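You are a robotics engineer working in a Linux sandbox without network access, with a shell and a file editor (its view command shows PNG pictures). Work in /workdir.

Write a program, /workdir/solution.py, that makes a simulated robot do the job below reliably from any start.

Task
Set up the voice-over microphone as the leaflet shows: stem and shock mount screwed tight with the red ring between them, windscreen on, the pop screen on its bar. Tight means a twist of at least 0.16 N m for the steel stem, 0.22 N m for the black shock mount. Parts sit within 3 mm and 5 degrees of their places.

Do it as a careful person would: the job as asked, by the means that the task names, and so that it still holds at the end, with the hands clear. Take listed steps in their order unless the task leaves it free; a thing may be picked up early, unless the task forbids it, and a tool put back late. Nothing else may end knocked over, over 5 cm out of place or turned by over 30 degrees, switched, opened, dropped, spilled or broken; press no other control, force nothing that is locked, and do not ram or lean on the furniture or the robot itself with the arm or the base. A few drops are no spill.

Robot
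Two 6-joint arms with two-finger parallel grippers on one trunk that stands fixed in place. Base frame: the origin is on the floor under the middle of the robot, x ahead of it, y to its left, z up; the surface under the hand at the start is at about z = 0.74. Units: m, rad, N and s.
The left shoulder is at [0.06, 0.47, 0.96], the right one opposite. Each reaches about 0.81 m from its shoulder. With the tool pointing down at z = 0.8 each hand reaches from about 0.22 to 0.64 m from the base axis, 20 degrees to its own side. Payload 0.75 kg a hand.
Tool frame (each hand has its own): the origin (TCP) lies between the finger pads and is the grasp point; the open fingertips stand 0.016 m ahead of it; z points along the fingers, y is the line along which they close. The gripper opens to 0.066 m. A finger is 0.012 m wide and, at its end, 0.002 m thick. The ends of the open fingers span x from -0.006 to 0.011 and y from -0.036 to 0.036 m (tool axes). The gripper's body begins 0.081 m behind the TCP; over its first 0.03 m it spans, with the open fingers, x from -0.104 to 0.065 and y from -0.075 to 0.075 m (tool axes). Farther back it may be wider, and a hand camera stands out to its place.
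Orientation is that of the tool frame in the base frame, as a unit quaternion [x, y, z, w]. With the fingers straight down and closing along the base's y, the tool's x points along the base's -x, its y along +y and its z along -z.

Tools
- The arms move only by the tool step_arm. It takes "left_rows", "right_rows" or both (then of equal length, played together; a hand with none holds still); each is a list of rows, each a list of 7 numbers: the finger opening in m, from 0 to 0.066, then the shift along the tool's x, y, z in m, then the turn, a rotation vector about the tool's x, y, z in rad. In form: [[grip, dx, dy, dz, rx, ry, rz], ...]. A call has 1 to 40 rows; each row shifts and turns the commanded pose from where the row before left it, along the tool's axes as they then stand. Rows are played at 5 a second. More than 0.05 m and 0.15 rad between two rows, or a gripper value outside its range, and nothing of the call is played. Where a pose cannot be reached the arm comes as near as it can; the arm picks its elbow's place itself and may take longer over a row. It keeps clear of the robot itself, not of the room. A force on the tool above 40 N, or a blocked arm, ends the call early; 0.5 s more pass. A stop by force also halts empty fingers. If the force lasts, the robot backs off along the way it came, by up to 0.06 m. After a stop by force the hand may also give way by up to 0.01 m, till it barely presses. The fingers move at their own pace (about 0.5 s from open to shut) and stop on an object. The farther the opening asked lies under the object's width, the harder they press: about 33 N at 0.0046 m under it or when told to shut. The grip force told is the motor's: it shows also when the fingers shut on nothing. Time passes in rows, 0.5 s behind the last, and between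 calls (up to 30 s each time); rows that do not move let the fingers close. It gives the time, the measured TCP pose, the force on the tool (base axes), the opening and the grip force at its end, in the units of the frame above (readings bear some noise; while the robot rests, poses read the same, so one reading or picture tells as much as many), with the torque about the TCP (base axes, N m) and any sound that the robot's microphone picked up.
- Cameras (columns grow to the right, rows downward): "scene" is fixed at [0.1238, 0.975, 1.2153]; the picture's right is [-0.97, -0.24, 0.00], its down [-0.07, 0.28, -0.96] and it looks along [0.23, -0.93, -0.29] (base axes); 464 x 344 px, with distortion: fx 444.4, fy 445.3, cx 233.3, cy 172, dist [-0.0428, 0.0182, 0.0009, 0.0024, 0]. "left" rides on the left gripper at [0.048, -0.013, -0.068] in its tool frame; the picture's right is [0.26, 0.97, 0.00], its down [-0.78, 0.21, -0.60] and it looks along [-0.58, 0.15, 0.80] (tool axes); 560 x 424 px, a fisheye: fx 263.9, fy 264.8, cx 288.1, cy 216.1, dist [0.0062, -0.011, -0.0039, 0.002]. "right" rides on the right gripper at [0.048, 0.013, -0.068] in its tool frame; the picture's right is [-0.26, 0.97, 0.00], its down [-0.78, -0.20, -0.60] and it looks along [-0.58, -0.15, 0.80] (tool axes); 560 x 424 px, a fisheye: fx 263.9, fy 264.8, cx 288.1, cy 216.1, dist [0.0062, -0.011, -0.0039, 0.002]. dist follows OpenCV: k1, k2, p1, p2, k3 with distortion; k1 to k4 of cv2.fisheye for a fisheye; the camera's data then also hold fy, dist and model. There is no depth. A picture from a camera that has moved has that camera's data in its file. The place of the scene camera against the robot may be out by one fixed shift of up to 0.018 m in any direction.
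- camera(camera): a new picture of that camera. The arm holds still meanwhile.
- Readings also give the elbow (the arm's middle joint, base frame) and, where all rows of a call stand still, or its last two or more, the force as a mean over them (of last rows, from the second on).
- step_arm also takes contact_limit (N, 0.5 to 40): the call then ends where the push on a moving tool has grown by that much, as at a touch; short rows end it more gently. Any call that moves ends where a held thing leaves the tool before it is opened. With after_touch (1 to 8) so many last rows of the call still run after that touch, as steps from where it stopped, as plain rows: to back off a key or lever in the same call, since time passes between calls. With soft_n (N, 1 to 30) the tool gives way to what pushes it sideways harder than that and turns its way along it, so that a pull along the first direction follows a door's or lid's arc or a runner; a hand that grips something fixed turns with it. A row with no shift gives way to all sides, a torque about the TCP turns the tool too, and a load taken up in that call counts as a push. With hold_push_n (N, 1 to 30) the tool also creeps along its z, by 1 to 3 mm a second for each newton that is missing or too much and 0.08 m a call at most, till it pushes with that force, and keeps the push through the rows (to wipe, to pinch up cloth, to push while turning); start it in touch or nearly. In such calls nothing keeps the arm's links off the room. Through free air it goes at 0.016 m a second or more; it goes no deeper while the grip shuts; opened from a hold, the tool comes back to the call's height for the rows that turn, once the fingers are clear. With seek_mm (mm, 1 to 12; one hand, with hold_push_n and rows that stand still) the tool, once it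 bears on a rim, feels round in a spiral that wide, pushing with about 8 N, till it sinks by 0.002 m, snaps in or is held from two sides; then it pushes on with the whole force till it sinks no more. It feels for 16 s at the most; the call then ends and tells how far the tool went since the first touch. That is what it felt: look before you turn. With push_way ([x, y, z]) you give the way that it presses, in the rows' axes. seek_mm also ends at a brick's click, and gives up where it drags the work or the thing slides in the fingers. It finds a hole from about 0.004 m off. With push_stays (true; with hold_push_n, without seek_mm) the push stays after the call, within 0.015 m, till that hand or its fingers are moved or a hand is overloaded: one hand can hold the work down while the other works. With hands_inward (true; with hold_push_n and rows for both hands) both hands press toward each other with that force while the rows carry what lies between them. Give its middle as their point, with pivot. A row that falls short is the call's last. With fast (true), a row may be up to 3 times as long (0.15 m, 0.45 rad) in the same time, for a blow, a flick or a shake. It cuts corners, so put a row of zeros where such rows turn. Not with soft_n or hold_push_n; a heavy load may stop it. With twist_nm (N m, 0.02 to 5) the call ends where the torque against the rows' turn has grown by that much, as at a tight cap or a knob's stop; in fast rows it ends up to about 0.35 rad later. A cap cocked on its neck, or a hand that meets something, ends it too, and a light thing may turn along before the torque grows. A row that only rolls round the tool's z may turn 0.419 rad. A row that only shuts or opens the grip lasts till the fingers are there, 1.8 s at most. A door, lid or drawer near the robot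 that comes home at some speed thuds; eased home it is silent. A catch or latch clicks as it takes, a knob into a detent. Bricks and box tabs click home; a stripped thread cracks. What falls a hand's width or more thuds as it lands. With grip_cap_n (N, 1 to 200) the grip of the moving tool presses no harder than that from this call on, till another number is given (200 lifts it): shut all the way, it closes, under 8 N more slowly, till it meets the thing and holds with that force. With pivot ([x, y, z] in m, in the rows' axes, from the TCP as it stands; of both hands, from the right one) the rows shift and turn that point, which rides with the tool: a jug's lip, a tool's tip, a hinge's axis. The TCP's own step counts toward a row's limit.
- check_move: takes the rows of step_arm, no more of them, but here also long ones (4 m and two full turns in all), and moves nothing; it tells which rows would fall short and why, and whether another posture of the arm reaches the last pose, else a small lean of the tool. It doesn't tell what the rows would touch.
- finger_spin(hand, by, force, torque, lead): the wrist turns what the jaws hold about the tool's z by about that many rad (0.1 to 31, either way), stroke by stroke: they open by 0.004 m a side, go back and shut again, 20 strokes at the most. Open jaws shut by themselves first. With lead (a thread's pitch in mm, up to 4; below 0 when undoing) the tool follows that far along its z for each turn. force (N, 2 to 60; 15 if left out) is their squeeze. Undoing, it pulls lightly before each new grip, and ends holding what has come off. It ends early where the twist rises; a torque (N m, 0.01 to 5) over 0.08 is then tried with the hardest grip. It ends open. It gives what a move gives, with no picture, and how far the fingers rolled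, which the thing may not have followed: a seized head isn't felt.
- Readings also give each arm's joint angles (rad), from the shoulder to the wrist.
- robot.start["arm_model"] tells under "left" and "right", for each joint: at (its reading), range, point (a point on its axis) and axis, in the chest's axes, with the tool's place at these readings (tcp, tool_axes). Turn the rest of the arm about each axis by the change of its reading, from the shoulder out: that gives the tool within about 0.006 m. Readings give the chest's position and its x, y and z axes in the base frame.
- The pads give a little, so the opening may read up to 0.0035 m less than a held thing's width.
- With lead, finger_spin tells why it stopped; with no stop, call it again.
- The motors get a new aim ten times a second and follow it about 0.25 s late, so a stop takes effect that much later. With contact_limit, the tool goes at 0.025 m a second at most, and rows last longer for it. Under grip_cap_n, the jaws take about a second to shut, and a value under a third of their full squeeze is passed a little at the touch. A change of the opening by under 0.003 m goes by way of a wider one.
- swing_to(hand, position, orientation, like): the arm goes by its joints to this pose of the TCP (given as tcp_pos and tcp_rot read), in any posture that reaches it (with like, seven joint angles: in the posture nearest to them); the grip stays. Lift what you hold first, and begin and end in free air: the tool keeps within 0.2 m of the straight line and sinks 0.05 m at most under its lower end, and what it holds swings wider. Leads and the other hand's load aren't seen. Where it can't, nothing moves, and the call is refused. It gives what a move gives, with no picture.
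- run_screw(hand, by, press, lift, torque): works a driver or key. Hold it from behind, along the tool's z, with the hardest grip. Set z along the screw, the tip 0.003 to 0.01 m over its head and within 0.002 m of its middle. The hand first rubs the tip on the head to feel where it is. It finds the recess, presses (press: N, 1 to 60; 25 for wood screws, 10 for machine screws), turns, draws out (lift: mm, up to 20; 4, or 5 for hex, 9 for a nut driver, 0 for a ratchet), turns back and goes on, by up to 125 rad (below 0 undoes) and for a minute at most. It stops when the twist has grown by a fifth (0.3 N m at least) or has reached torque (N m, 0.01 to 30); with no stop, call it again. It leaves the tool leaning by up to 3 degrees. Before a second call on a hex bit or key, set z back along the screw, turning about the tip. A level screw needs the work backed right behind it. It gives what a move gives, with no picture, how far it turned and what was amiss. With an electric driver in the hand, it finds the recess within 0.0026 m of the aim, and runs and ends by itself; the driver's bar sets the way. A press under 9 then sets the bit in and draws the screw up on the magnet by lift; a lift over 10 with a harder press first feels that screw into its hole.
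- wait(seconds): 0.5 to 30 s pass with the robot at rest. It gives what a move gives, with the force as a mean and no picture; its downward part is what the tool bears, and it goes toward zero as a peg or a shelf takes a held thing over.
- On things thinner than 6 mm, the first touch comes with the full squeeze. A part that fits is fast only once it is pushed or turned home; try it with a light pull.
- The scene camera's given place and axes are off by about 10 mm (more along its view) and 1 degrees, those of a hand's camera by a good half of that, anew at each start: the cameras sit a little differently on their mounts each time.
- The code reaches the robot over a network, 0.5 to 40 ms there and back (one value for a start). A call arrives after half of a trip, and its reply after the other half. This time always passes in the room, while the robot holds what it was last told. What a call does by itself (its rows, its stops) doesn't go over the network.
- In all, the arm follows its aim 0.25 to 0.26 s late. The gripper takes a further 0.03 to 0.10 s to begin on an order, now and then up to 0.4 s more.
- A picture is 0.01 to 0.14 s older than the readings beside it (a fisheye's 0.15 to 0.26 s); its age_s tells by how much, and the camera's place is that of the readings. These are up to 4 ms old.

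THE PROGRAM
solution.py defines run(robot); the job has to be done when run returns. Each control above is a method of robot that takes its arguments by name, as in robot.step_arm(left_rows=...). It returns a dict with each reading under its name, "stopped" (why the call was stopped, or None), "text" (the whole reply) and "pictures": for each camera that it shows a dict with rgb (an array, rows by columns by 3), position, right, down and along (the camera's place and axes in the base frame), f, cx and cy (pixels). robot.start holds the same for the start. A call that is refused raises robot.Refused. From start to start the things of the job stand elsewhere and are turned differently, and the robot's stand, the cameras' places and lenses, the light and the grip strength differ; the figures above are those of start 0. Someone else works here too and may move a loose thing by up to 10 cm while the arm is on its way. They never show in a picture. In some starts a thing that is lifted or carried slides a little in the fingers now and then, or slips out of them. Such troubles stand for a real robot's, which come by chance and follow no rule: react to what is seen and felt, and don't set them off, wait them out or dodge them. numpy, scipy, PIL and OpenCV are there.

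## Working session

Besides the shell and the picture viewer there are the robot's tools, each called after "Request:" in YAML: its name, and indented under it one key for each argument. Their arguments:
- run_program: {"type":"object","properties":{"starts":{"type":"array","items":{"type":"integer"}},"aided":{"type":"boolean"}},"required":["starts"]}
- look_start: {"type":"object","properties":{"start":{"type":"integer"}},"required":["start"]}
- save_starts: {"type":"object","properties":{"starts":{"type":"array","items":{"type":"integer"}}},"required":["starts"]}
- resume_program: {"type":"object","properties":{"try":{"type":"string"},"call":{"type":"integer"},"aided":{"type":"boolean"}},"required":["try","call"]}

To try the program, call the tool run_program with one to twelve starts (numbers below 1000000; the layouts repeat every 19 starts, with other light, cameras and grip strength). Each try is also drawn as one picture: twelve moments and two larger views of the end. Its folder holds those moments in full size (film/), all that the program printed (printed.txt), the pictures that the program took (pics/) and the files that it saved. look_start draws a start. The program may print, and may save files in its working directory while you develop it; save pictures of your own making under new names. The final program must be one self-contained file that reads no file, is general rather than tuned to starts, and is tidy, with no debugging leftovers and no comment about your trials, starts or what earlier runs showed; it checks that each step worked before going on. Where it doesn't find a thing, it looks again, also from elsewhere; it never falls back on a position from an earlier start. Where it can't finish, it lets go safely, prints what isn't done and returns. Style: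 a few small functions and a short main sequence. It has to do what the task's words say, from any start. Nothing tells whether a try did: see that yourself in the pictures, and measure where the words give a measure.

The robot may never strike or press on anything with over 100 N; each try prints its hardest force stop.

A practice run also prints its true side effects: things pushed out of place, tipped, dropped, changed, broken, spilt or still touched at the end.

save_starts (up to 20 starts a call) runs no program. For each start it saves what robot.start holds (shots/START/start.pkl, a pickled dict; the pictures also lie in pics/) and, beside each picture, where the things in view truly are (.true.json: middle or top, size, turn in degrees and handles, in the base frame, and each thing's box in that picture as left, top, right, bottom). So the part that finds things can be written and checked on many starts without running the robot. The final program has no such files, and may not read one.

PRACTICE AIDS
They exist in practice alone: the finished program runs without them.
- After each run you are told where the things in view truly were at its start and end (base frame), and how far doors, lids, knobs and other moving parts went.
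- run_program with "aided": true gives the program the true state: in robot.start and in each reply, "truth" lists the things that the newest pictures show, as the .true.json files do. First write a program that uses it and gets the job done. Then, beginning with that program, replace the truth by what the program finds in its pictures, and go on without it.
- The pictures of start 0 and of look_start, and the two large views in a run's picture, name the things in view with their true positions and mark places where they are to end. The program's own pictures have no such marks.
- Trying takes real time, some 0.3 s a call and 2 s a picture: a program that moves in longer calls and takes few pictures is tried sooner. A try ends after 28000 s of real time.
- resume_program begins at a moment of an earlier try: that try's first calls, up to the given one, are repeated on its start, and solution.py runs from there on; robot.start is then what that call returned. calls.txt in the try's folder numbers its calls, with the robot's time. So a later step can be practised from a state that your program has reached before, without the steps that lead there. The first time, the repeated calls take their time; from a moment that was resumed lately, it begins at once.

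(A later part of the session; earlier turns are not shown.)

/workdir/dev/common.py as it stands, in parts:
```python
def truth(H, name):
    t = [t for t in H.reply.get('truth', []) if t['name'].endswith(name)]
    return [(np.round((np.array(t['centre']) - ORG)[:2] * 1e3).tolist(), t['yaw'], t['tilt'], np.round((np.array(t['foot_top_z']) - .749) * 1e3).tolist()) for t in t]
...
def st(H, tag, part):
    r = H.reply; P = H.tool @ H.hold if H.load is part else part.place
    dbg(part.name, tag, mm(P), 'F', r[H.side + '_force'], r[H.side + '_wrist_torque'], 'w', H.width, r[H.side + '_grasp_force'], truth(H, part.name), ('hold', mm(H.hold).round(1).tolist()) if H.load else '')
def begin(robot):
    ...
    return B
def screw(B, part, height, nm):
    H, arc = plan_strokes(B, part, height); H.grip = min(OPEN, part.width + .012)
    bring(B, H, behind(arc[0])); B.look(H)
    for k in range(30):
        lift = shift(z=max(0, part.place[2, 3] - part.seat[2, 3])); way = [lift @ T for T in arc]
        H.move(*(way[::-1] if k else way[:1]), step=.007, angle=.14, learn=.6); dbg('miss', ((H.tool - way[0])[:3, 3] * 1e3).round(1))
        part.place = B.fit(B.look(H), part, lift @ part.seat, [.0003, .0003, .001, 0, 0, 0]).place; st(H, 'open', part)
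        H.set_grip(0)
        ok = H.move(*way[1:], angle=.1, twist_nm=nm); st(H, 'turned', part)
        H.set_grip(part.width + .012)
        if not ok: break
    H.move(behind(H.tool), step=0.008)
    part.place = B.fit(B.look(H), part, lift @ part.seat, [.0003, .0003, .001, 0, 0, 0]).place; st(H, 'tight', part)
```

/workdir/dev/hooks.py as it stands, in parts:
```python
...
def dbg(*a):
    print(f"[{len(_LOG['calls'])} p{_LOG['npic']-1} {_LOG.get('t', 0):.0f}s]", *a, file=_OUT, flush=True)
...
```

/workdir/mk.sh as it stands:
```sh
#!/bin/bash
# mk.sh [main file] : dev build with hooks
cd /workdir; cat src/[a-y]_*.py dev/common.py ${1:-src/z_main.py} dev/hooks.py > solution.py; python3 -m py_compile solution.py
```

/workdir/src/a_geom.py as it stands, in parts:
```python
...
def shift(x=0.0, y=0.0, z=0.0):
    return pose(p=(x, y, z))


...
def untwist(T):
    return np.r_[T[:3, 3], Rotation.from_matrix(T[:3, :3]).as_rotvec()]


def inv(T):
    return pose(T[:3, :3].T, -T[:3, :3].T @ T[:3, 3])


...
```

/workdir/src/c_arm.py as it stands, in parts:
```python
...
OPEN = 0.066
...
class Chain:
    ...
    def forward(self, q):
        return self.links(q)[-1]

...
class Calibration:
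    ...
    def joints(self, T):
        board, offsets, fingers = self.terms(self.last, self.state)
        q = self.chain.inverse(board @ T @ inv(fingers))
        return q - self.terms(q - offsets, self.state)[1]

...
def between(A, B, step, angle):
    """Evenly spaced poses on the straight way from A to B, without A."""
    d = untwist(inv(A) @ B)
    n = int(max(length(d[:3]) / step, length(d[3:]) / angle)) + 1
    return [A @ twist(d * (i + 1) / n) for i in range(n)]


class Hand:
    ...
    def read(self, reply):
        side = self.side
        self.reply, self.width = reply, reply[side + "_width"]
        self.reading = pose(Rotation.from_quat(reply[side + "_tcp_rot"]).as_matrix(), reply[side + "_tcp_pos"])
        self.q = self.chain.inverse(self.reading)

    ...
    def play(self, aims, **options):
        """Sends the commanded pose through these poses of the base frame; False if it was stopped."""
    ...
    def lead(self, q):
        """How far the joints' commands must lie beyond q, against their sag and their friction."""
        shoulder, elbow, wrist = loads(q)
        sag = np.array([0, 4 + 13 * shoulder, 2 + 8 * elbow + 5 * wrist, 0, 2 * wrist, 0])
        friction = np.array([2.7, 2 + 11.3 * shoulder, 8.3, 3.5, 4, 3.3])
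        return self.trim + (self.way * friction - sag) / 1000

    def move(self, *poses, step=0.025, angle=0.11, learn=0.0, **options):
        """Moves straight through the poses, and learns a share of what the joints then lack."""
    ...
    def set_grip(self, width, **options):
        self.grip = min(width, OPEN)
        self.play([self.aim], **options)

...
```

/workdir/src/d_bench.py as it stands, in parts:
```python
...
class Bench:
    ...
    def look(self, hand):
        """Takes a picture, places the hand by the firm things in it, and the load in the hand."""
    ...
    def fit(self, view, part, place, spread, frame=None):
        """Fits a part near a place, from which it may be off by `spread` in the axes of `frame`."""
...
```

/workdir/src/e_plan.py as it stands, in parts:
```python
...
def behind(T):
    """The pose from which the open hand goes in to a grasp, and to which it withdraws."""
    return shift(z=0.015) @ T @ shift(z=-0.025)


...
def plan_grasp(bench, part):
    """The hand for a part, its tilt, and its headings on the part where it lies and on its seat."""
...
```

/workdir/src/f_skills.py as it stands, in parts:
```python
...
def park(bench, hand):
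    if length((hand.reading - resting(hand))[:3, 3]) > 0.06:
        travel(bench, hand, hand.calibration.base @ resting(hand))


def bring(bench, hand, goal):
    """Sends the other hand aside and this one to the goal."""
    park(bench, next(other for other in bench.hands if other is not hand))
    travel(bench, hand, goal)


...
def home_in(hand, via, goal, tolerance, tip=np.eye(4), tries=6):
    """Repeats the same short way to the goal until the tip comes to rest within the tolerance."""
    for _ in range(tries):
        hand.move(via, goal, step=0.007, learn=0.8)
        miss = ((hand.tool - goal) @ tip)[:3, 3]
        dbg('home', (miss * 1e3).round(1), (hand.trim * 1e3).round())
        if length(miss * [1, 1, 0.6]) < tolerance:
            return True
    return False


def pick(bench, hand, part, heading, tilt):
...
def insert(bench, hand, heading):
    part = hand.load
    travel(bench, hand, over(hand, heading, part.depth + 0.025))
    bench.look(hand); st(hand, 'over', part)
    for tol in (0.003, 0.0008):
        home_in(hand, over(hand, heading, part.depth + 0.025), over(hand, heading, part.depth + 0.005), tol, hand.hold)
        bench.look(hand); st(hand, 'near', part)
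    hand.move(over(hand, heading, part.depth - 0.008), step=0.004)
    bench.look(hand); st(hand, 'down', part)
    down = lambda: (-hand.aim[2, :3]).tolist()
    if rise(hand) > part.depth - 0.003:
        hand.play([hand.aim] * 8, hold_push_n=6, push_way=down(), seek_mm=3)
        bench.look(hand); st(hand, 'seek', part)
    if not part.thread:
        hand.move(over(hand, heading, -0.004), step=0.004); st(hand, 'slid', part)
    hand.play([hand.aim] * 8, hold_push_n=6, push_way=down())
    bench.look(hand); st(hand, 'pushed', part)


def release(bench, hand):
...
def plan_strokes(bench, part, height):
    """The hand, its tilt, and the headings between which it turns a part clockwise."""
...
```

```bash
cd /workdir && grep -v "  fit" runs/010_start1/dbg.txt | cut -c1-260 | sed 's/  */ /g'
```

```text
[17 p4 19s] travel right 0.61 [ -19.15 -283.44 200.11] [ -4.36 -463.65 332.4 ] [ -4.36 -463.65 332.4 ]
[33 p9 39s] plan stem 0.32 left [0, -60, -60]
[33 p9 39s] travel left 0.36 [-19.58 280.95 200.43] [-68.5 107.4 116. ] [-68.5 107.4 116. ]
[37 p10 47s] home [ 0.7 0.6 -0.1] [ 1. 0. -1. 0. 3. 6.]
[39 p11 48s] stem at [-70.14 110.53 0. 0. 0. 0. ] F [1.2, -1.2, 3.7] [0.21, 0.12, -0.04] w 0.0449 0.1 [([-70.0, 110.0], -90.0, 0, [0.0, 81.0])] 
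[42 p12 50s] stem shut [-69.43 110.73 0.65 -1.13 -0.88 0.06] F [-0.6, -1.3, 5.6] [0.07, 0.08, 0.06] w 0.0242 23.9 [([-69.0, 111.0], -90.0, 0, [0.0, 81.0])] ('hold', [2.5, -0.3, 44.0, 89.6, 154.6, 1.2])
[45 p13 53s] stem lifted [-70.27 110.63 40.32 -0.07 0.38 -0.01] F [1.7, -1.8, -7.9] [-0.17, -0.18, -0.08] w 0.0242 23.7 [([-70.0, 110.0], -90.0, 0, [38.0, 119.0])] ('hold', [3.0, -0.4, 42.6, -90.2, -155.6, -0.8])
[45 p13 53s] travel left 0.31 [-68.44 108.06 102.95] [ 31.56 -2.61 102.95] [31.56 -2.61 97.64]
[48 p14 57s] stem over [27.88 3. 47.4 0.43 -0.09 0.33] F [-7.2, 10.3, -0.3] [0.02, 0.12, 0.05] w 0.0242 23.7 [([28.0, 3.0], -89.0, 1, [47.0, 129.0])] ('hold', [2.4, -0.2, 44.7, 90.2, 155.6, 0.8])
[49 p14 59s] home [-0.4 -0.5 0.5] [ 0. -7. -0. -3. -1. 3.]
[51 p15 60s] stem near [29.99 -0.72 35. -0.31 -0.05 0.42] F [-0.4, -0.2, 1.3] [0.23, 0.09, -0.04] w 0.0242 23.9 [([30.0, 0.0], -89.0, 1, [35.0, 116.0])] ('hold', [2.0, -0.1, 45.0, 89.9, 155.2, 1.0])
[52 p15 62s] home [1.2 0.3 0.2] [ 1. -6. -1. -1. 1. 1.]
[53 p15 64s] home [-2.1 -0.2 -0.5] [-0. -3. -7. -3. 4. -1.]
[54 p15 65s] home [ 1.9 -0.2 -1. ] [-0. -8. -1. 1. 3. -0.]
[55 p15 67s] home [-0.1 0.2 1.3] [ 0. -8. 3. -0. -2. 1.]
[56 p15 69s] home [-0.7 0.4 0.2] [-1. -5. -4. 1. 1. -2.]
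[57 p15 71s] home [-0.6 -1. -1.6] [-0. -6. -6. -4. 6. -1.]
[59 p16 72s] stem near [29.22 -0.83 33.09 -0.34 0.1 0.25] F [0.3, -0.3, 1.8] [0.26, 0.07, 0.01] w 0.0242 24.4 [([30.0, -1.0], -89.0, 1, [33.0, 115.0])] ('hold', [2.1, -0.1, 45.0, 89.9, 155.1, 1.0])
[62 p17 74s] stem down [30.06 -0.16 24.22 -0.41 -0.54 0.09] F [2.8, -4.0, 8.9] [0.21, 0.31, -0.03] w 0.0242 24.1 [([30.0, 0.0], -89.0, 0, [24.0, 105.0])] ('hold', [1.8, -0.0, 45.0, 89.6, 154.7, 1.2])
[65 p18 77s] stem pushed [30.1 -0.2 24.11 -0.47 -0.61 0.09] F [2.5, -3.6, 7.3] [0.28, 0.3, -0.05] w 0.0242 24.0 [([30.0, 0.0], -89.0, 0, [24.0, 105.0])] ('hold', [1.7, 0.0, 45.1, 89.6, 154.6, 1.2])
[70 p19 82s] stem released [30.39 -0.68 21.64 0.3 0.32 0.09] F [2.6, -3.9, -5.4] [-0.21, -0.08, 0.04] w 0.0454 0.0 [([30.0, 0.0], -89.0, 0, [24.0, 105.0])] 
[70 p19 82s] strokes 1.15 left 11 0.0 [ 32.9 0.78 85. -23.49 178.46 0. ]
[70 p19 82s] travel left 0.51 [ 34.41 -2.91 154.49] [ 32.9 0.78 154.49] [ 32.9 0.78 125. ]
[74 p20 90s] miss [ 0.6 -0.8 1.3]
[76 p21 91s] stem open [30.15 0.11 23.45 0. 0. 0. ] F [0.2, -0.4, 3.2] [0.2, 0.1, 0.02] w 0.0375 0.0 [([30.0, 0.0], -89.0, 0, [24.0, 105.0])] 
[78 p21 98s] stem turned [30.15 0.11 23.45 0. 0. 0. ] F [2.1, -3.0, -8.1] [-0.22, -0.27, 0.05] w 0.0241 23.7 [([30.0, 0.0], 121.0, 0, [24.0, 105.0])] 
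[80 p21 104s] miss [ 1.5 -0.6 2.3]
[82 p22 105s] stem open [30.04 -0.02 23.21 0. 0. 0. ] F [12.9, -16.0, -3.3] [0.25, 0.07, -0.08] w 0.0369 0.1 [([30.0, 0.0], 121.0, 0, [24.0, 105.0])] 
[84 p22 114s] stem turned [30.04 -0.02 23.21 0. 0. 0. ] F [11.0, -15.3, -0.3] [0.31, 0.08, 0.01] w 0.0243 23.9 [([30.0, 0.0], -29.0, 0, [23.0, 104.0])] 
[86 p22 120s] miss [0.5 0.4 1.3]
[88 p23 122s] stem open [30.1 -0.05 22.71 0. 0. 0. ] F [13.4, -15.8, -2.5] [0.18, 0.17, 0.03] w 0.0373 0.1 [([30.0, 0.0], -29.0, 0, [23.0, 104.0])] 
[90 p23 131s] stem turned [30.1 -0.05 22.71 0. 0. 0. ] F [9.9, -14.6, -0.6] [0.3, 0.36, 0.06] w 0.0243 24.0 [([30.0, 0.0], -180.0, 0, [23.0, 104.0])] 
[92 p23 137s] miss [-0.9 -1.8 0.3]
[94 p24 138s] stem open [30.03 0.1 22.16 0. 0. 0. ] F [11.9, -13.8, -3.6] [0.15, 0.02, -0.03] w 0.0372 0.0 [([30.0, 0.0], -180.0, 0, [23.0, 104.0])] 
[96 p24 148s] stem turned [30.03 0.1 22.16 0. 0. 0. ] F [12.6, -16.7, -0.3] [0.29, 0.26, 0.01] w 0.0242 23.7 [([31.0, 0.0], 32.0, 0, [22.0, 103.0])] 
[98 p24 154s] miss [-0.5 -0.9 1.2]
[100 p25 155s] stem open [30.12 -0.09 21.72 0. 0. 0. ] F [9.9, -12.9, -2.7] [0.07, -0.01, -0.07] w 0.0373 0.0 [([31.0, 0.0], 32.0, 0, [22.0, 103.0])] 
[102 p25 164s] stem turned [30.12 -0.09 21.72 0. 0. 0. ] F [13.7, -17.4, 0.3] [0.33, 0.16, 0.0] w 0.0243 24.1 [([31.0, 0.0], -119.0, 0, [22.0, 103.0])] 
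[104 p25 169s] miss [-1.2 1. 0. ]
[106 p26 170s] stem open [29.98 0.06 21.29 0. 0. 0. ] F [12.2, -15.1, -2.4] [0.18, 0.2, -0.01] w 0.0371 0.1 [([31.0, 0.0], -119.0, 0, [22.0, 103.0])] 
[108 p26 180s] stem turned [29.98 0.06 21.29 0. 0. 0. ] F [12.4, -16.9, 1.5] [0.25, 0.11, 0.02] w 0.0243 24.4 [([31.0, 0.0], 90.0, 0, [21.0, 102.0])] 
[110 p26 185s] miss [0. 0.3 0.9]
[112 p27 186s] stem open [29.97 0.13 20.81 0. 0. 0. ] F [2.1, -2.4, -4.8] [-0.24, -0.08, -0.02] w 0.0373 0.0 [([31.0, 0.0], 90.0, 0, [21.0, 102.0])] 
[114 p27 195s] stem turned [29.97 0.13 20.81 0. 0. 0. ] F [1.9, -1.9, 0.0] [-0.16, -0.33, 0.04] w 0.0242 24.1 [([31.0, 0.0], -59.0, 0, [21.0, 102.0])] 
[116 p27 201s] miss [-0.4 0.3 -0.6]
[118 p28 202s] stem open [29.87 0.12 20.67 0. 0. 0. ] F [11.5, -15.0, -2.3] [0.16, 0.06, -0.04] w 0.0374 0.0 [([31.0, 0.0], -59.0, 0, [21.0, 102.0])] 
[120 p28 211s] stem turned [29.87 0.12 20.67 0. 0. 0. ] F [12.9, -16.6, -2.0] [0.13, 0.1, 0.03] w 0.0243 24.1 [([31.0, 0.0], 150.0, 0, [20.0, 101.0])] 
[122 p28 217s] miss [-0. -0.9 1.1]
[124 p29 218s] stem open [29.92 0.12 20.32 0. 0. 0. ] F [10.6, -13.2, -2.6] [0.13, 0.06, -0.05] w 0.0371 0.0 [([31.0, 0.0], 150.0, 0, [20.0, 101.0])] 
[126 p29 231s] stem turned [29.92 0.12 20.32 0. 0. 0. ] F [2.8, -3.9, -2.1] [-0.24, -0.03, 0.26] w 0.0243 24.3 [([31.0, 0.0], 92.0, 0, [20.0, 101.0])] 
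[128 p29 237s] miss [0.2 1. 0.3]
[130 p30 238s] stem open [29.92 0.03 19.98 0. 0. 0. ] F [8.3, -11.5, -4.1] [0.02, -0.14, -0.02] w 0.037 0.0 [([31.0, 0.0], 92.0, 0, [20.0, 101.0])] 
[132 p30 250s] stem turned [29.92 0.03 19.98 0. 0. 0. ] F [4.5, -6.1, -0.9] [-0.22, -0.03, 0.22] w 0.0241 24.0 [([31.0, 0.0], 91.0, 0, [20.0, 101.0])] 
[134 p30 256s] miss [-0.4 -0.5 -0.1]
[136 p31 257s] stem open [29.92 0.14 19.92 0. 0. 0. ] F [13.2, -14.7, -4.1] [0.22, 0.08, -0.05] w 0.0373 0.2 [([31.0, 0.0], 91.0, 0, [20.0, 101.0])] 
[138 p31 266s] << step_arm stopped in row 22 (left hand): the torque grew by the amount asked; the commanded pose is now the measured one
[138 p31 266s] stem turned [29.92 0.14 19.92 0. 0. 0. ] F [-3.1, 5.1, -0.5] [-0.07, -0.17, -0.23] w 0.0242 24.0 [([31.0, 0.0], 91.0, 0, [20.0, 101.0])] 
[142 p32 270s] stem tight [30.15 0.3 19.31 0. 0. 0. ] F [2.2, -2.9, -5.2] [-0.2, -0.13, -0.03] w 0.0373 0.0 [([31.0, 0.0], 91.0, 0, [20.0, 101.0])] 
[142 p32 270s] plan ring 0.73 left [10, -60, -60]
[142 p32 270s] travel left 0.48 [ 32.62 -5.83 151.99] [-84.56 161.7 151.99] [-84.56 161.7 91.99]
[146 p33 279s] home [ 0.3 -6.2 5.1] [-24. 16. 7. 23. 3. -40.]
[147 p33 282s] home [-0.3 -1.1 1.8] [-23. 20. 6. 10. 4. -40.]
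[148 p33 285s] home [1.1 0.3 0. ] [-24. 20. 6. 24. 6. -40.]
[150 p34 286s] ring at [-83.55 159.27 0. 0. 0. 0. ] F [-3.2, 4.7, 3.6] [0.23, 0.16, -0.06] w 0.0583 0.0 [([-83.0, 159.0], 94.0, 0, [0.0, 12.0])] 
[153 p35 288s] ring shut [-82.79 160.47 1.57 0.32 0.16 0.01] F [-2.1, 3.5, 2.8] [0.14, 0.22, 0.0] w 0.0348 24.1 [([-81.0, 160.0], 96.0, 1, [0.0, 13.0])] ('hold', [6.8, -0.3, 20.3, -83.5, -148.7, 7.5])
[156 p36 291s] ring lifted [-81.83 159.79 40.79 -0.14 0.04 1.99] F [0.7, -0.9, -7.1] [-0.2, -0.13, 0.05] w 0.0348 24.4 [([-82.0, 159.0], 98.0, 1, [40.0, 53.0])] ('hold', [6.2, 0.2, 21.2, -83.8, -149.3, 7.3])
[156 p36 291s] travel left 0.43 [-80.62 157.66 142.72] [ 31.06 -2.26 147.93] [ 31.06 -2.26 147.93]
[159 p37 296s] ring over [ 33.93 4.17 125.77 -0.6 0.27 -0.29] F [-8.7, 10.5, -0.7] [-0.22, -0.14, 0.02] w 0.0344 24.3 [([36.0, 4.0], 95.0, 0, [125.0, 137.0])] ('hold', [6.2, 0.3, 21.3, -83.8, -149.5, 7.4])
[160 p37 298s] home [ 3.4 5. -1.8] [ -6. 24. -9. 11. 15. -35.]
[161 p37 300s] home [ 1.5 0.7 -0.2] [ -2. 20. -0. 6. 7. -29.]
[163 p38 301s] ring near [ 31.69 0.75 105.61 0.1 0.23 -1.42] F [1.1, 0.0, 3.3] [0.25, 0.14, -0.06] w 0.0344 24.2 [([33.0, 1.0], 94.0, 0, [105.0, 117.0])] ('hold', [6.2, 0.3, 21.3, -83.9, -149.6, 7.5])
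[164 p38 303s] home [-0.2 0.3 1.1] [ -2. 24. -6. 7. 11. -33.]
[166 p39 304s] ring near [ 29.71 0.69 106.64 -0.03 -0.22 -1.18] F [0.5, -0.4, 2.9] [0.18, 0.15, 0.0] w 0.0344 24.2 [([32.0, 1.0], 95.0, 0, [106.0, 118.0])] ('hold', [6.2, 0.3, 21.3, -83.8, -149.5, 7.7])
[169 p40 306s] ring down [30.05 0.21 92.16 0.08 -0.12 -1.25] F [1.2, -0.6, 3.2] [0.2, 0.07, -0.06] w 0.0344 24.0 [([32.0, 0.0], 95.0, 0, [91.0, 103.0])] ('hold', [6.2, 0.3, 21.2, -83.8, -149.5, 7.8])
[170 p40 308s] ring slid [30.54 -0.19 80.82 -0.09 -0.15 -1.38] F [-6.7, 7.7, 10.2] [0.13, -0.13, -0.03] w 0.0344 23.2 [([32.0, 0.0], 95.0, 0, [80.0, 92.0])] ('hold', [6.2, 0.3, 21.2, -83.8, -149.5, 7.8])
[173 p41 311s] ring pushed [30.39 -0.18 80.94 0.12 0.08 -1.23] F [-6.0, 9.3, 9.9] [0.11, -0.18, -0.01] w 0.0344 24.2 [([32.0, 0.0], 95.0, 0, [80.0, 92.0])] ('hold', [6.3, 0.3, 21.1, -83.7, -149.2, 8.0])
[178 p42 316s] ring released [30.41 0.11 81.14 0.4 -0.38 -1.23] F [1.1, -2.8, -5.5] [-0.24, -0.12, -0.01] w 0.0585 0.1 [([32.0, 0.0], 95.0, 0, [80.0, 92.0])] 
[178 p42 316s] plan shock mount 0.4 left [10, -45, -45]
[178 p42 316s] travel left 0.36 [ 30.01 0.08 143. ] [ 42.79 152.21 119.99] [ 42.79 152.21 119.99]
[182 p43 323s] home [-2.2 -2.6 0.6] [ -7. 28. -11. -4. 11. -34.]
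[183 p43 326s] home [-1.7 0.7 -0.8] [ -9. 29. -16. 0. 13. -40.]
[184 p43 329s] home [0.4 0.5 0.6] [ -8. 30. -15. -2. 11. -37.]
[186 p44 330s] shock mount at [ 44.73 149.95 0. 0. 0. 0. ] F [-4.4, 3.7, 2.6] [0.13, 0.18, -0.03] w 0.0652 0.1 [([45.0, 150.0], -90.0, 0, [0.0, 42.0])] 
[189 p45 332s] shock mount shut [ 44.96 150.27 0.79 -0.38 0.33 0.1 ] F [-6.6, 4.4, 4.6] [0.18, 0.07, -0.02] w 0.0571 23.5 [([46.0, 150.0], -90.0, 1, [0.0, 43.0])] ('hold', [11.6, -0.1, 48.8, -65.3, -157.2, 5.5])
[192 p46 336s] shock mount lifted [ 45.18 151.31 40.81 -0.19 0.12 0.35] F [2.0, -0.8, -6.1] [-0.2, -0.19, 0.03] w 0.0571 24.2 [([46.0, 151.0], -90.0, 0, [40.0, 82.0])] ('hold', [11.6, -0.2, 48.9, -65.3, -157.1, 5.3])
[192 p46 336s] travel left 0.52 [ 46.99 149.5 170.97] [ 31.69 -1.98 176.16] [ 31.69 -1.98 176.16]
[195 p47 340s] shock mount over [ 33. -2.05 125.57 0.1 -0.03 0.22] F [-8.6, 11.9, -2.3] [-0.22, -0.07, 0.03] w 0.0571 24.3 [([35.0, -2.0], -90.0, 0, [124.0, 167.0])] ('hold', [11.6, -0.2, 48.9, -65.4, -157.1, 5.3])
[196 p47 341s] home [ 1.4 -0.4 -0.3] [ -6. 19. 4. 8. 1. -37.]
[198 p48 342s] shock mount near [ 30.83 0.15 104.12 0.13 0.01 0.43] F [-1.3, 3.0, 2.2] [0.11, 0.03, -0.01] w 0.0571 24.0 [([33.0, 0.0], -90.0, 0, [103.0, 145.0])] ('hold', [11.6, -0.2, 48.9, -65.3, -157.1, 5.3])
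[199 p48 345s] home [-0.3 0.2 -0.3] [ -6. 22. -3. 6. 6. -36.]
[201 p49 346s] shock mount near [ 29.58 0.4 104.52 -0.1 -0.01 0.16] F [-1.5, 0.1, 1.7] [0.08, 0.19, -0.01] w 0.0571 24.0 [([32.0, 0.0], -90.0, 0, [103.0, 146.0])] ('hold', [11.6, -0.2, 48.9, -65.4, -157.1, 5.3])
[204 p50 348s] shock mount down [29.4 0.19 97.01 -0. -0.27 0.48] F [-3.1, 3.7, 10.6] [0.38, 0.28, 0.0] w 0.0571 23.4 [([32.0, 0.0], -90.0, 0, [96.0, 138.0])] ('hold', [11.3, -0.2, 48.9, -65.5, -157.5, 5.1])
[207 p51 351s] shock mount pushed [29.36 0.17 96.95 -0. -0.31 0.46] F [-3.6, 4.3, 6.7] [0.07, 0.1, 0.01] w 0.0571 23.9 [([32.0, 0.0], -90.0, 0, [96.0, 138.0])] ('hold', [11.4, -0.2, 48.9, -65.5, -157.5, 5.1])
[212 p52 356s] shock mount released [29.53 0.72 97.75 -0.02 -0.24 0.46] F [2.2, -3.1, -4.8] [-0.2, -0.12, -0.04] w 0.0659 0.0 [([32.0, 0.0], -90.0, 0, [96.0, 138.0])] 
[212 p52 356s] strokes 1.38 left 10 10.000000000000028 [ 31.18 0.32 142.37 -22.2 168.62 1.94]
[212 p52 356s] travel left 0.57 [ 30.68 0.62 188.64] [ 26.98 -0.81 181.99] [ 26.98 -0.81 181.99]
[216 p53 363s] miss [0.4 1.1 0.7]
[218 p54 364s] shock mount open [29.8 0.08 96.95 0. 0. 0. ] F [0.0, -0.6, 3.2] [0.11, 0.22, 0.01] w 0.0659 0.0 [([32.0, 0.0], -90.0, 0, [96.0, 138.0])] 
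[220 p54 371s] shock mount turned [29.8 0.08 96.95 0. 0. 0. ] F [-12.9, 14.6, -3.1] [-0.41, -0.51, 0.1] w 0.0575 23.6 [([32.0, 0.0], 135.0, 0, [96.0, 138.0])] 
[222 p54 376s] miss [ 1.2 -0.4 0.2]
[224 p55 378s] shock mount open [29.57 0.04 96.44 0. 0. 0. ] F [-6.0, 9.0, 0.0] [-0.21, -0.07, -0.05] w 0.0659 0.0 [([32.0, 0.0], 135.0, 0, [96.0, 138.0])] 
[226 p55 386s] shock mount turned [29.57 0.04 96.44 0. 0. 0. ] F [-12.7, 14.5, -0.4] [-0.22, -0.22, 0.11] w 0.0591 24.3 [([32.0, 0.0], 0.0, 0, [95.0, 138.0])] 
[228 p55 391s] miss [ 1.2 -1.9 -0.2]
[230 p56 392s] shock mount open [29.52 0.06 95.93 0. 0. 0. ] F [-8.0, 10.5, -0.5] [-0.27, -0.04, -0.04] w 0.066 0.0 [([32.0, 0.0], 0.0, 0, [95.0, 137.0])] 
[232 p56 401s] shock mount turned [29.52 0.06 95.93 0. 0. 0. ] F [-9.9, 11.6, -3.1] [-0.36, -0.13, 0.11] w 0.0574 23.9 [([32.0, 0.0], -135.0, 0, [95.0, 137.0])] 
[234 p56 407s] miss [-0.8 -1.8 0.3]
[236 p57 408s] shock mount open [29.38 0.13 95.36 0. 0. 0. ] F [0.0, 0.0, 1.1] [0.07, 0.11, 0.01] w 0.0659 0.1 [([32.0, 0.0], -135.0, 0, [95.0, 137.0])] 
[238 p57 416s] shock mount turned [29.38 0.13 95.36 0. 0. 0. ] F [-8.8, 9.6, -0.4] [0.12, 0.12, 0.04] w 0.0589 24.2 [([31.0, 0.0], 90.0, 0, [94.0, 137.0])] 
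[240 p57 421s] miss [-1.2 -1.4 0.7]
[242 p58 422s] shock mount open [29.46 0.09 95.07 0. 0. 0. ] F [-7.8, 11.7, -0.9] [-0.16, -0.21, -0.09] w 0.066 0.0 [([31.0, 0.0], 90.0, 0, [95.0, 137.0])] 
[244 p58 431s] shock mount turned [29.46 0.09 95.07 0. 0. 0. ] F [-11.2, 12.4, 1.3] [0.21, -0.01, 0.09] w 0.057 24.0 [([32.0, 0.0], -44.0, 0, [94.0, 136.0])] 
[246 p58 436s] miss [ 1. 0.7 -0.8]
[248 p59 438s] shock mount open [29.58 -0.01 94.64 0. 0. 0. ] F [-6.9, 9.2, 0.1] [-0.06, -0.02, -0.02] w 0.066 0.1 [([32.0, 0.0], -44.0, 0, [94.0, 136.0])] 
[250 p59 446s] shock mount turned [29.58 -0.01 94.64 0. 0. 0. ] F [-10.5, 11.8, -2.1] [-0.2, -0.35, 0.11] w 0.0592 24.3 [([31.0, 0.0], -178.0, 0, [94.0, 136.0])] 
[252 p59 451s] miss [ 0.4 0.1 -0.3]
[254 p60 452s] shock mount open [29.51 0.09 94.1 0. 0. 0. ] F [-8.6, 12.3, -1.3] [-0.26, -0.05, -0.04] w 0.0662 0.0 [([31.0, 0.0], -179.0, 0, [94.0, 136.0])] 
[256 p60 462s] shock mount turned [29.51 0.09 94.1 0. 0. 0. ] F [-8.9, 10.8, -1.5] [0.2, 0.11, 0.09] w 0.057 23.7 [([31.0, 0.0], 47.0, 0, [93.0, 135.0])] 
[258 p60 467s] miss [-0.5 -0.9 0.7]
[260 p61 468s] shock mount open [29.49 0.11 93.61 0. 0. 0. ] F [-8.7, 13.0, -0.7] [-0.27, -0.03, -0.02] w 0.0661 0.1 [([31.0, 0.0], 47.0, 0, [93.0, 135.0])] 
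[262 p61 476s] shock mount turned [29.49 0.11 93.61 0. 0. 0. ] F [-10.7, 11.4, -2.4] [-0.39, -0.45, 0.12] w 0.0593 23.6 [([31.0, 0.0], -88.0, 0, [93.0, 135.0])] 
[264 p61 481s] miss [-1.1 0.4 -0. ]
[266 p62 482s] shock mount open [29.45 0.05 93.13 0. 0. 0. ] F [-7.9, 11.7, -1.2] [-0.23, -0.11, -0.05] w 0.0661 0.1 [([31.0, 0.0], -88.0, 0, [93.0, 135.0])] 
[268 p62 490s] shock mount turned [29.45 0.05 93.13 0. 0. 0. ] F [-8.8, 11.9, -1.1] [0.06, -0.2, 0.08] w 0.0576 23.9 [([31.0, 0.0], 138.0, 0, [92.0, 134.0])] 
[270 p62 496s] miss [-1.2 -0.8 -0.8]
[272 p63 497s] shock mount open [29.56 0.08 92.7 0. 0. 0. ] F [-4.8, 7.1, -0.2] [-0.08, 0.06, 0.04] w 0.0661 0.0 [([31.0, 0.0], 137.0, 0, [92.0, 134.0])] 
[274 p63 504s] << step_arm stopped in row 14 (left hand): the torque grew by the amount asked; the commanded pose is now the measured one
[274 p63 504s] shock mount turned [29.56 0.08 92.7 0. 0. 0. ] F [-1.6, 2.7, -0.9] [-0.04, -0.14, -0.2] w 0.0589 24.2 [([31.0, 0.0], 75.0, 0, [92.0, 134.0])] 
[278 p64 507s] shock mount tight [29.64 0.24 92.29 0. 0. 0. ] F [2.6, -2.0, -4.9] [-0.16, -0.16, 0.01] w 0.0662 0.0 [([31.0, 0.0], 75.0, 0, [92.0, 134.0])] 
[278 p64 507s] cpu 16.081420562
```

```bash
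cd /workdir
python3 - <<'E'
s=open('dev/common.py').read()
s=s[:s.index('def screw(')]+'''def screw(B, part, height, nm):
    H, arc = plan_strokes(B, part, height); H.grip = min(OPEN, part.width + .012)
    bring(B, H, behind(arc[0])); B.look(H); done = 0
    for k in range(30):
        lift = shift(z=max(0, part.place[2, 3] - part.seat[2, 3])); way = [lift @ T for T in arc]
        H.move(*(way[::-1] if k else way[:1]), step=.007, angle=.14, learn=.4); dbg('miss', ((H.tool - way[0])[:3, 3] * 1e3).round(1))
        part.place = B.fit(B.look(H), part, lift @ part.seat, [.0003, .0003, .001, 0, 0, 0]).place
        H.set_grip(0)
        if part.place[2, 3] - part.seat[2, 3] > .0012:
            H.move(*way[1:], angle=.14); st(H, 'turned', part)
        else:
            log = []
            for T in [T for a, b in zip(way, way[1:]) for T in between(a, b, 1, .09)]:
                H.way = np.clip(H.way + (H.calibration.joints(T) - (H.calibration.joints(last) if log else H.q)) / .0005, -1, 1); last = T
                q = H.calibration.joints(T); H.play([H.chain.forward(q + H.lead(q))]); t = H.reply[H.side + '_wrist_torque'][2]
                log.append((t, truth(H, part.name)[0][1], round(np.degrees(untwist(H.tool @ inv(T))[5]), 1).item()))
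                done += t > nm
                if done > 10: break
            dbg(log); st(H, 'turned', part); dbg(truth(H, 'foot'), truth(H, 'stem'))
        H.move(H.tool); H.set_grip(part.width + .012)
        if done > 10: break
    H.move(behind(H.tool), step=0.008)
    part.place = B.fit(B.look(H), part, lift @ part.seat, [.0003, .0003, .001, 0, 0, 0]).place; st(H, 'tight', part)
'''
open('dev/common.py','w').write(s)
s=open('src/f_skills.py').read()
s=s.replace("for tol in (0.003, 0.0008):","for tol in (0.003, 0.0012):").replace("step=0.007, learn=0.8","step=0.007, learn=0.55")
open('src/f_skills.py','w').write(s)
E
cat > dev/t5.py <<'E'
def run(robot):
    B = begin(robot)
    for part in B.parts:
        H, tilt, a, b = plan_grasp(B, part)
        pick(B, H, part, a, tilt); insert(B, H, b); release(B, H)
        if part.thread: screw(B, part, .055 if part.name == 'stem' else .04, .19 if part.name == 'stem' else .3)
        t = truth(H, part.name)
        if t and part.name in ('microphone', 'bar'):
            dz = shift(z=t[0][3][0] / 1e3 - part.seat[2, 3]); part.seat = dz @ part.seat; nxt = B.parts[B.parts.index(part) + 1]; nxt.seat = dz @ nxt.seat
        part.place, part.seated = part.seat, True
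    park(B, H)
E
./mk.sh dev/t5.py
```

```text
(no output)
```

Request:
run_program:
  starts: [3,4]
  aided: true

```text
start 3: the program ran to its end; ended at 771 s after 633 calls; force stops 0; side effects: none; picture: runs/011_start3/film.png
truly, at the start (base frame, m): red damper ring middle [0.34, 0.139, 0.755], turned 19.0 degrees; silver microphone middle [0.475, -0.145, 0.814], turned -90.0 degrees; blue windscreen middle [0.465, -0.225, 0.778], turned -90.0 degrees; flat steel bar middle [0.345, -0.14, 0.824], turned -90.0 degrees; round pop screen middle [0.355, -0.215, 0.806], turned -90.0 degrees; steel stem middle [0.345, 0.08, 0.789], turned -90.0 degrees; black shock mount middle [0.471, 0.108, 0.77], turned 6.0 degrees; microphone foot middle [0.415, -0.03, 0.764], turned -90.0 degrees; microphone parts board middle [0.415, -0.03, 0.755], turned -90.0 degrees; microphone leaflet middle [0.657, -0.077, 0.873], turned -90.0 degrees
truly, at the end (base frame, m): red damper ring middle [0.445, -0.03, 0.835], turned 1.0 degrees; silver microphone middle [0.445, -0.03, 0.926], turned -91.0 degrees; blue windscreen middle [0.445, -0.03, 0.984], turned -121.0 degrees; flat steel bar middle [0.401, -0.023, 0.849], turned -102.0 degrees; round pop screen middle [0.276, -0.091, 0.753], turned -107.0 degrees; steel stem middle [0.445, -0.031, 0.81], turned 74.0 degrees; black shock mount middle [0.445, -0.031, 0.862], turned 167.0 degrees; silver sleeve middle [0.495, 0.545, 0.792], turned -90.0 degrees; black thumb nut middle [0.495, 0.485, 0.757], turned -90.0 degrees; silver sleeve middle [0.56, 0.6, 0.792], turned -90.0 degrees

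start 4: the program ran to its end; ended at 937 s after 727 calls; force stops 0; side effects: none; picture: runs/011_start4/film.png
truly, at the start (base frame, m): red damper ring middle [0.445, 0.21, 0.755], turned -90.0 degrees; silver microphone middle [0.575, -0.095, 0.814], turned -90.0 degrees; blue windscreen middle [0.576, -0.168, 0.778], turned 74.0 degrees; flat steel bar middle [0.445, -0.09, 0.824], turned -90.0 degrees; round pop screen middle [0.455, -0.165, 0.806], turned -90.0 degrees; steel stem middle [0.445, 0.13, 0.789], turned -90.0 degrees; black shock mount middle [0.56, 0.17, 0.77], turned -90.0 degrees; microphone foot middle [0.515, 0.02, 0.764], turned -90.0 degrees; microphone parts board middle [0.515, 0.02, 0.755], turned -90.0 degrees
truly, at the end (base frame, m): red damper ring middle [0.548, 0.022, 0.835], turned -65.0 degrees; silver microphone middle [0.567, 0.11, 0.777], turned 48.0 degrees; blue windscreen middle [0.671, 0.073, 0.765], turned 85.0 degrees; flat steel bar middle [0.402, 0.024, 0.762], turned -91.0 degrees; round pop screen middle [0.347, 0.183, 0.751], turned 40.0 degrees; steel stem middle [0.547, 0.021, 0.81], turned 122.0 degrees; black shock mount middle [0.511, -0.004, 0.79], turned -51.0 degrees; black thumb nut middle [0.655, 0.535, 0.757], turned -90.0 degrees
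```

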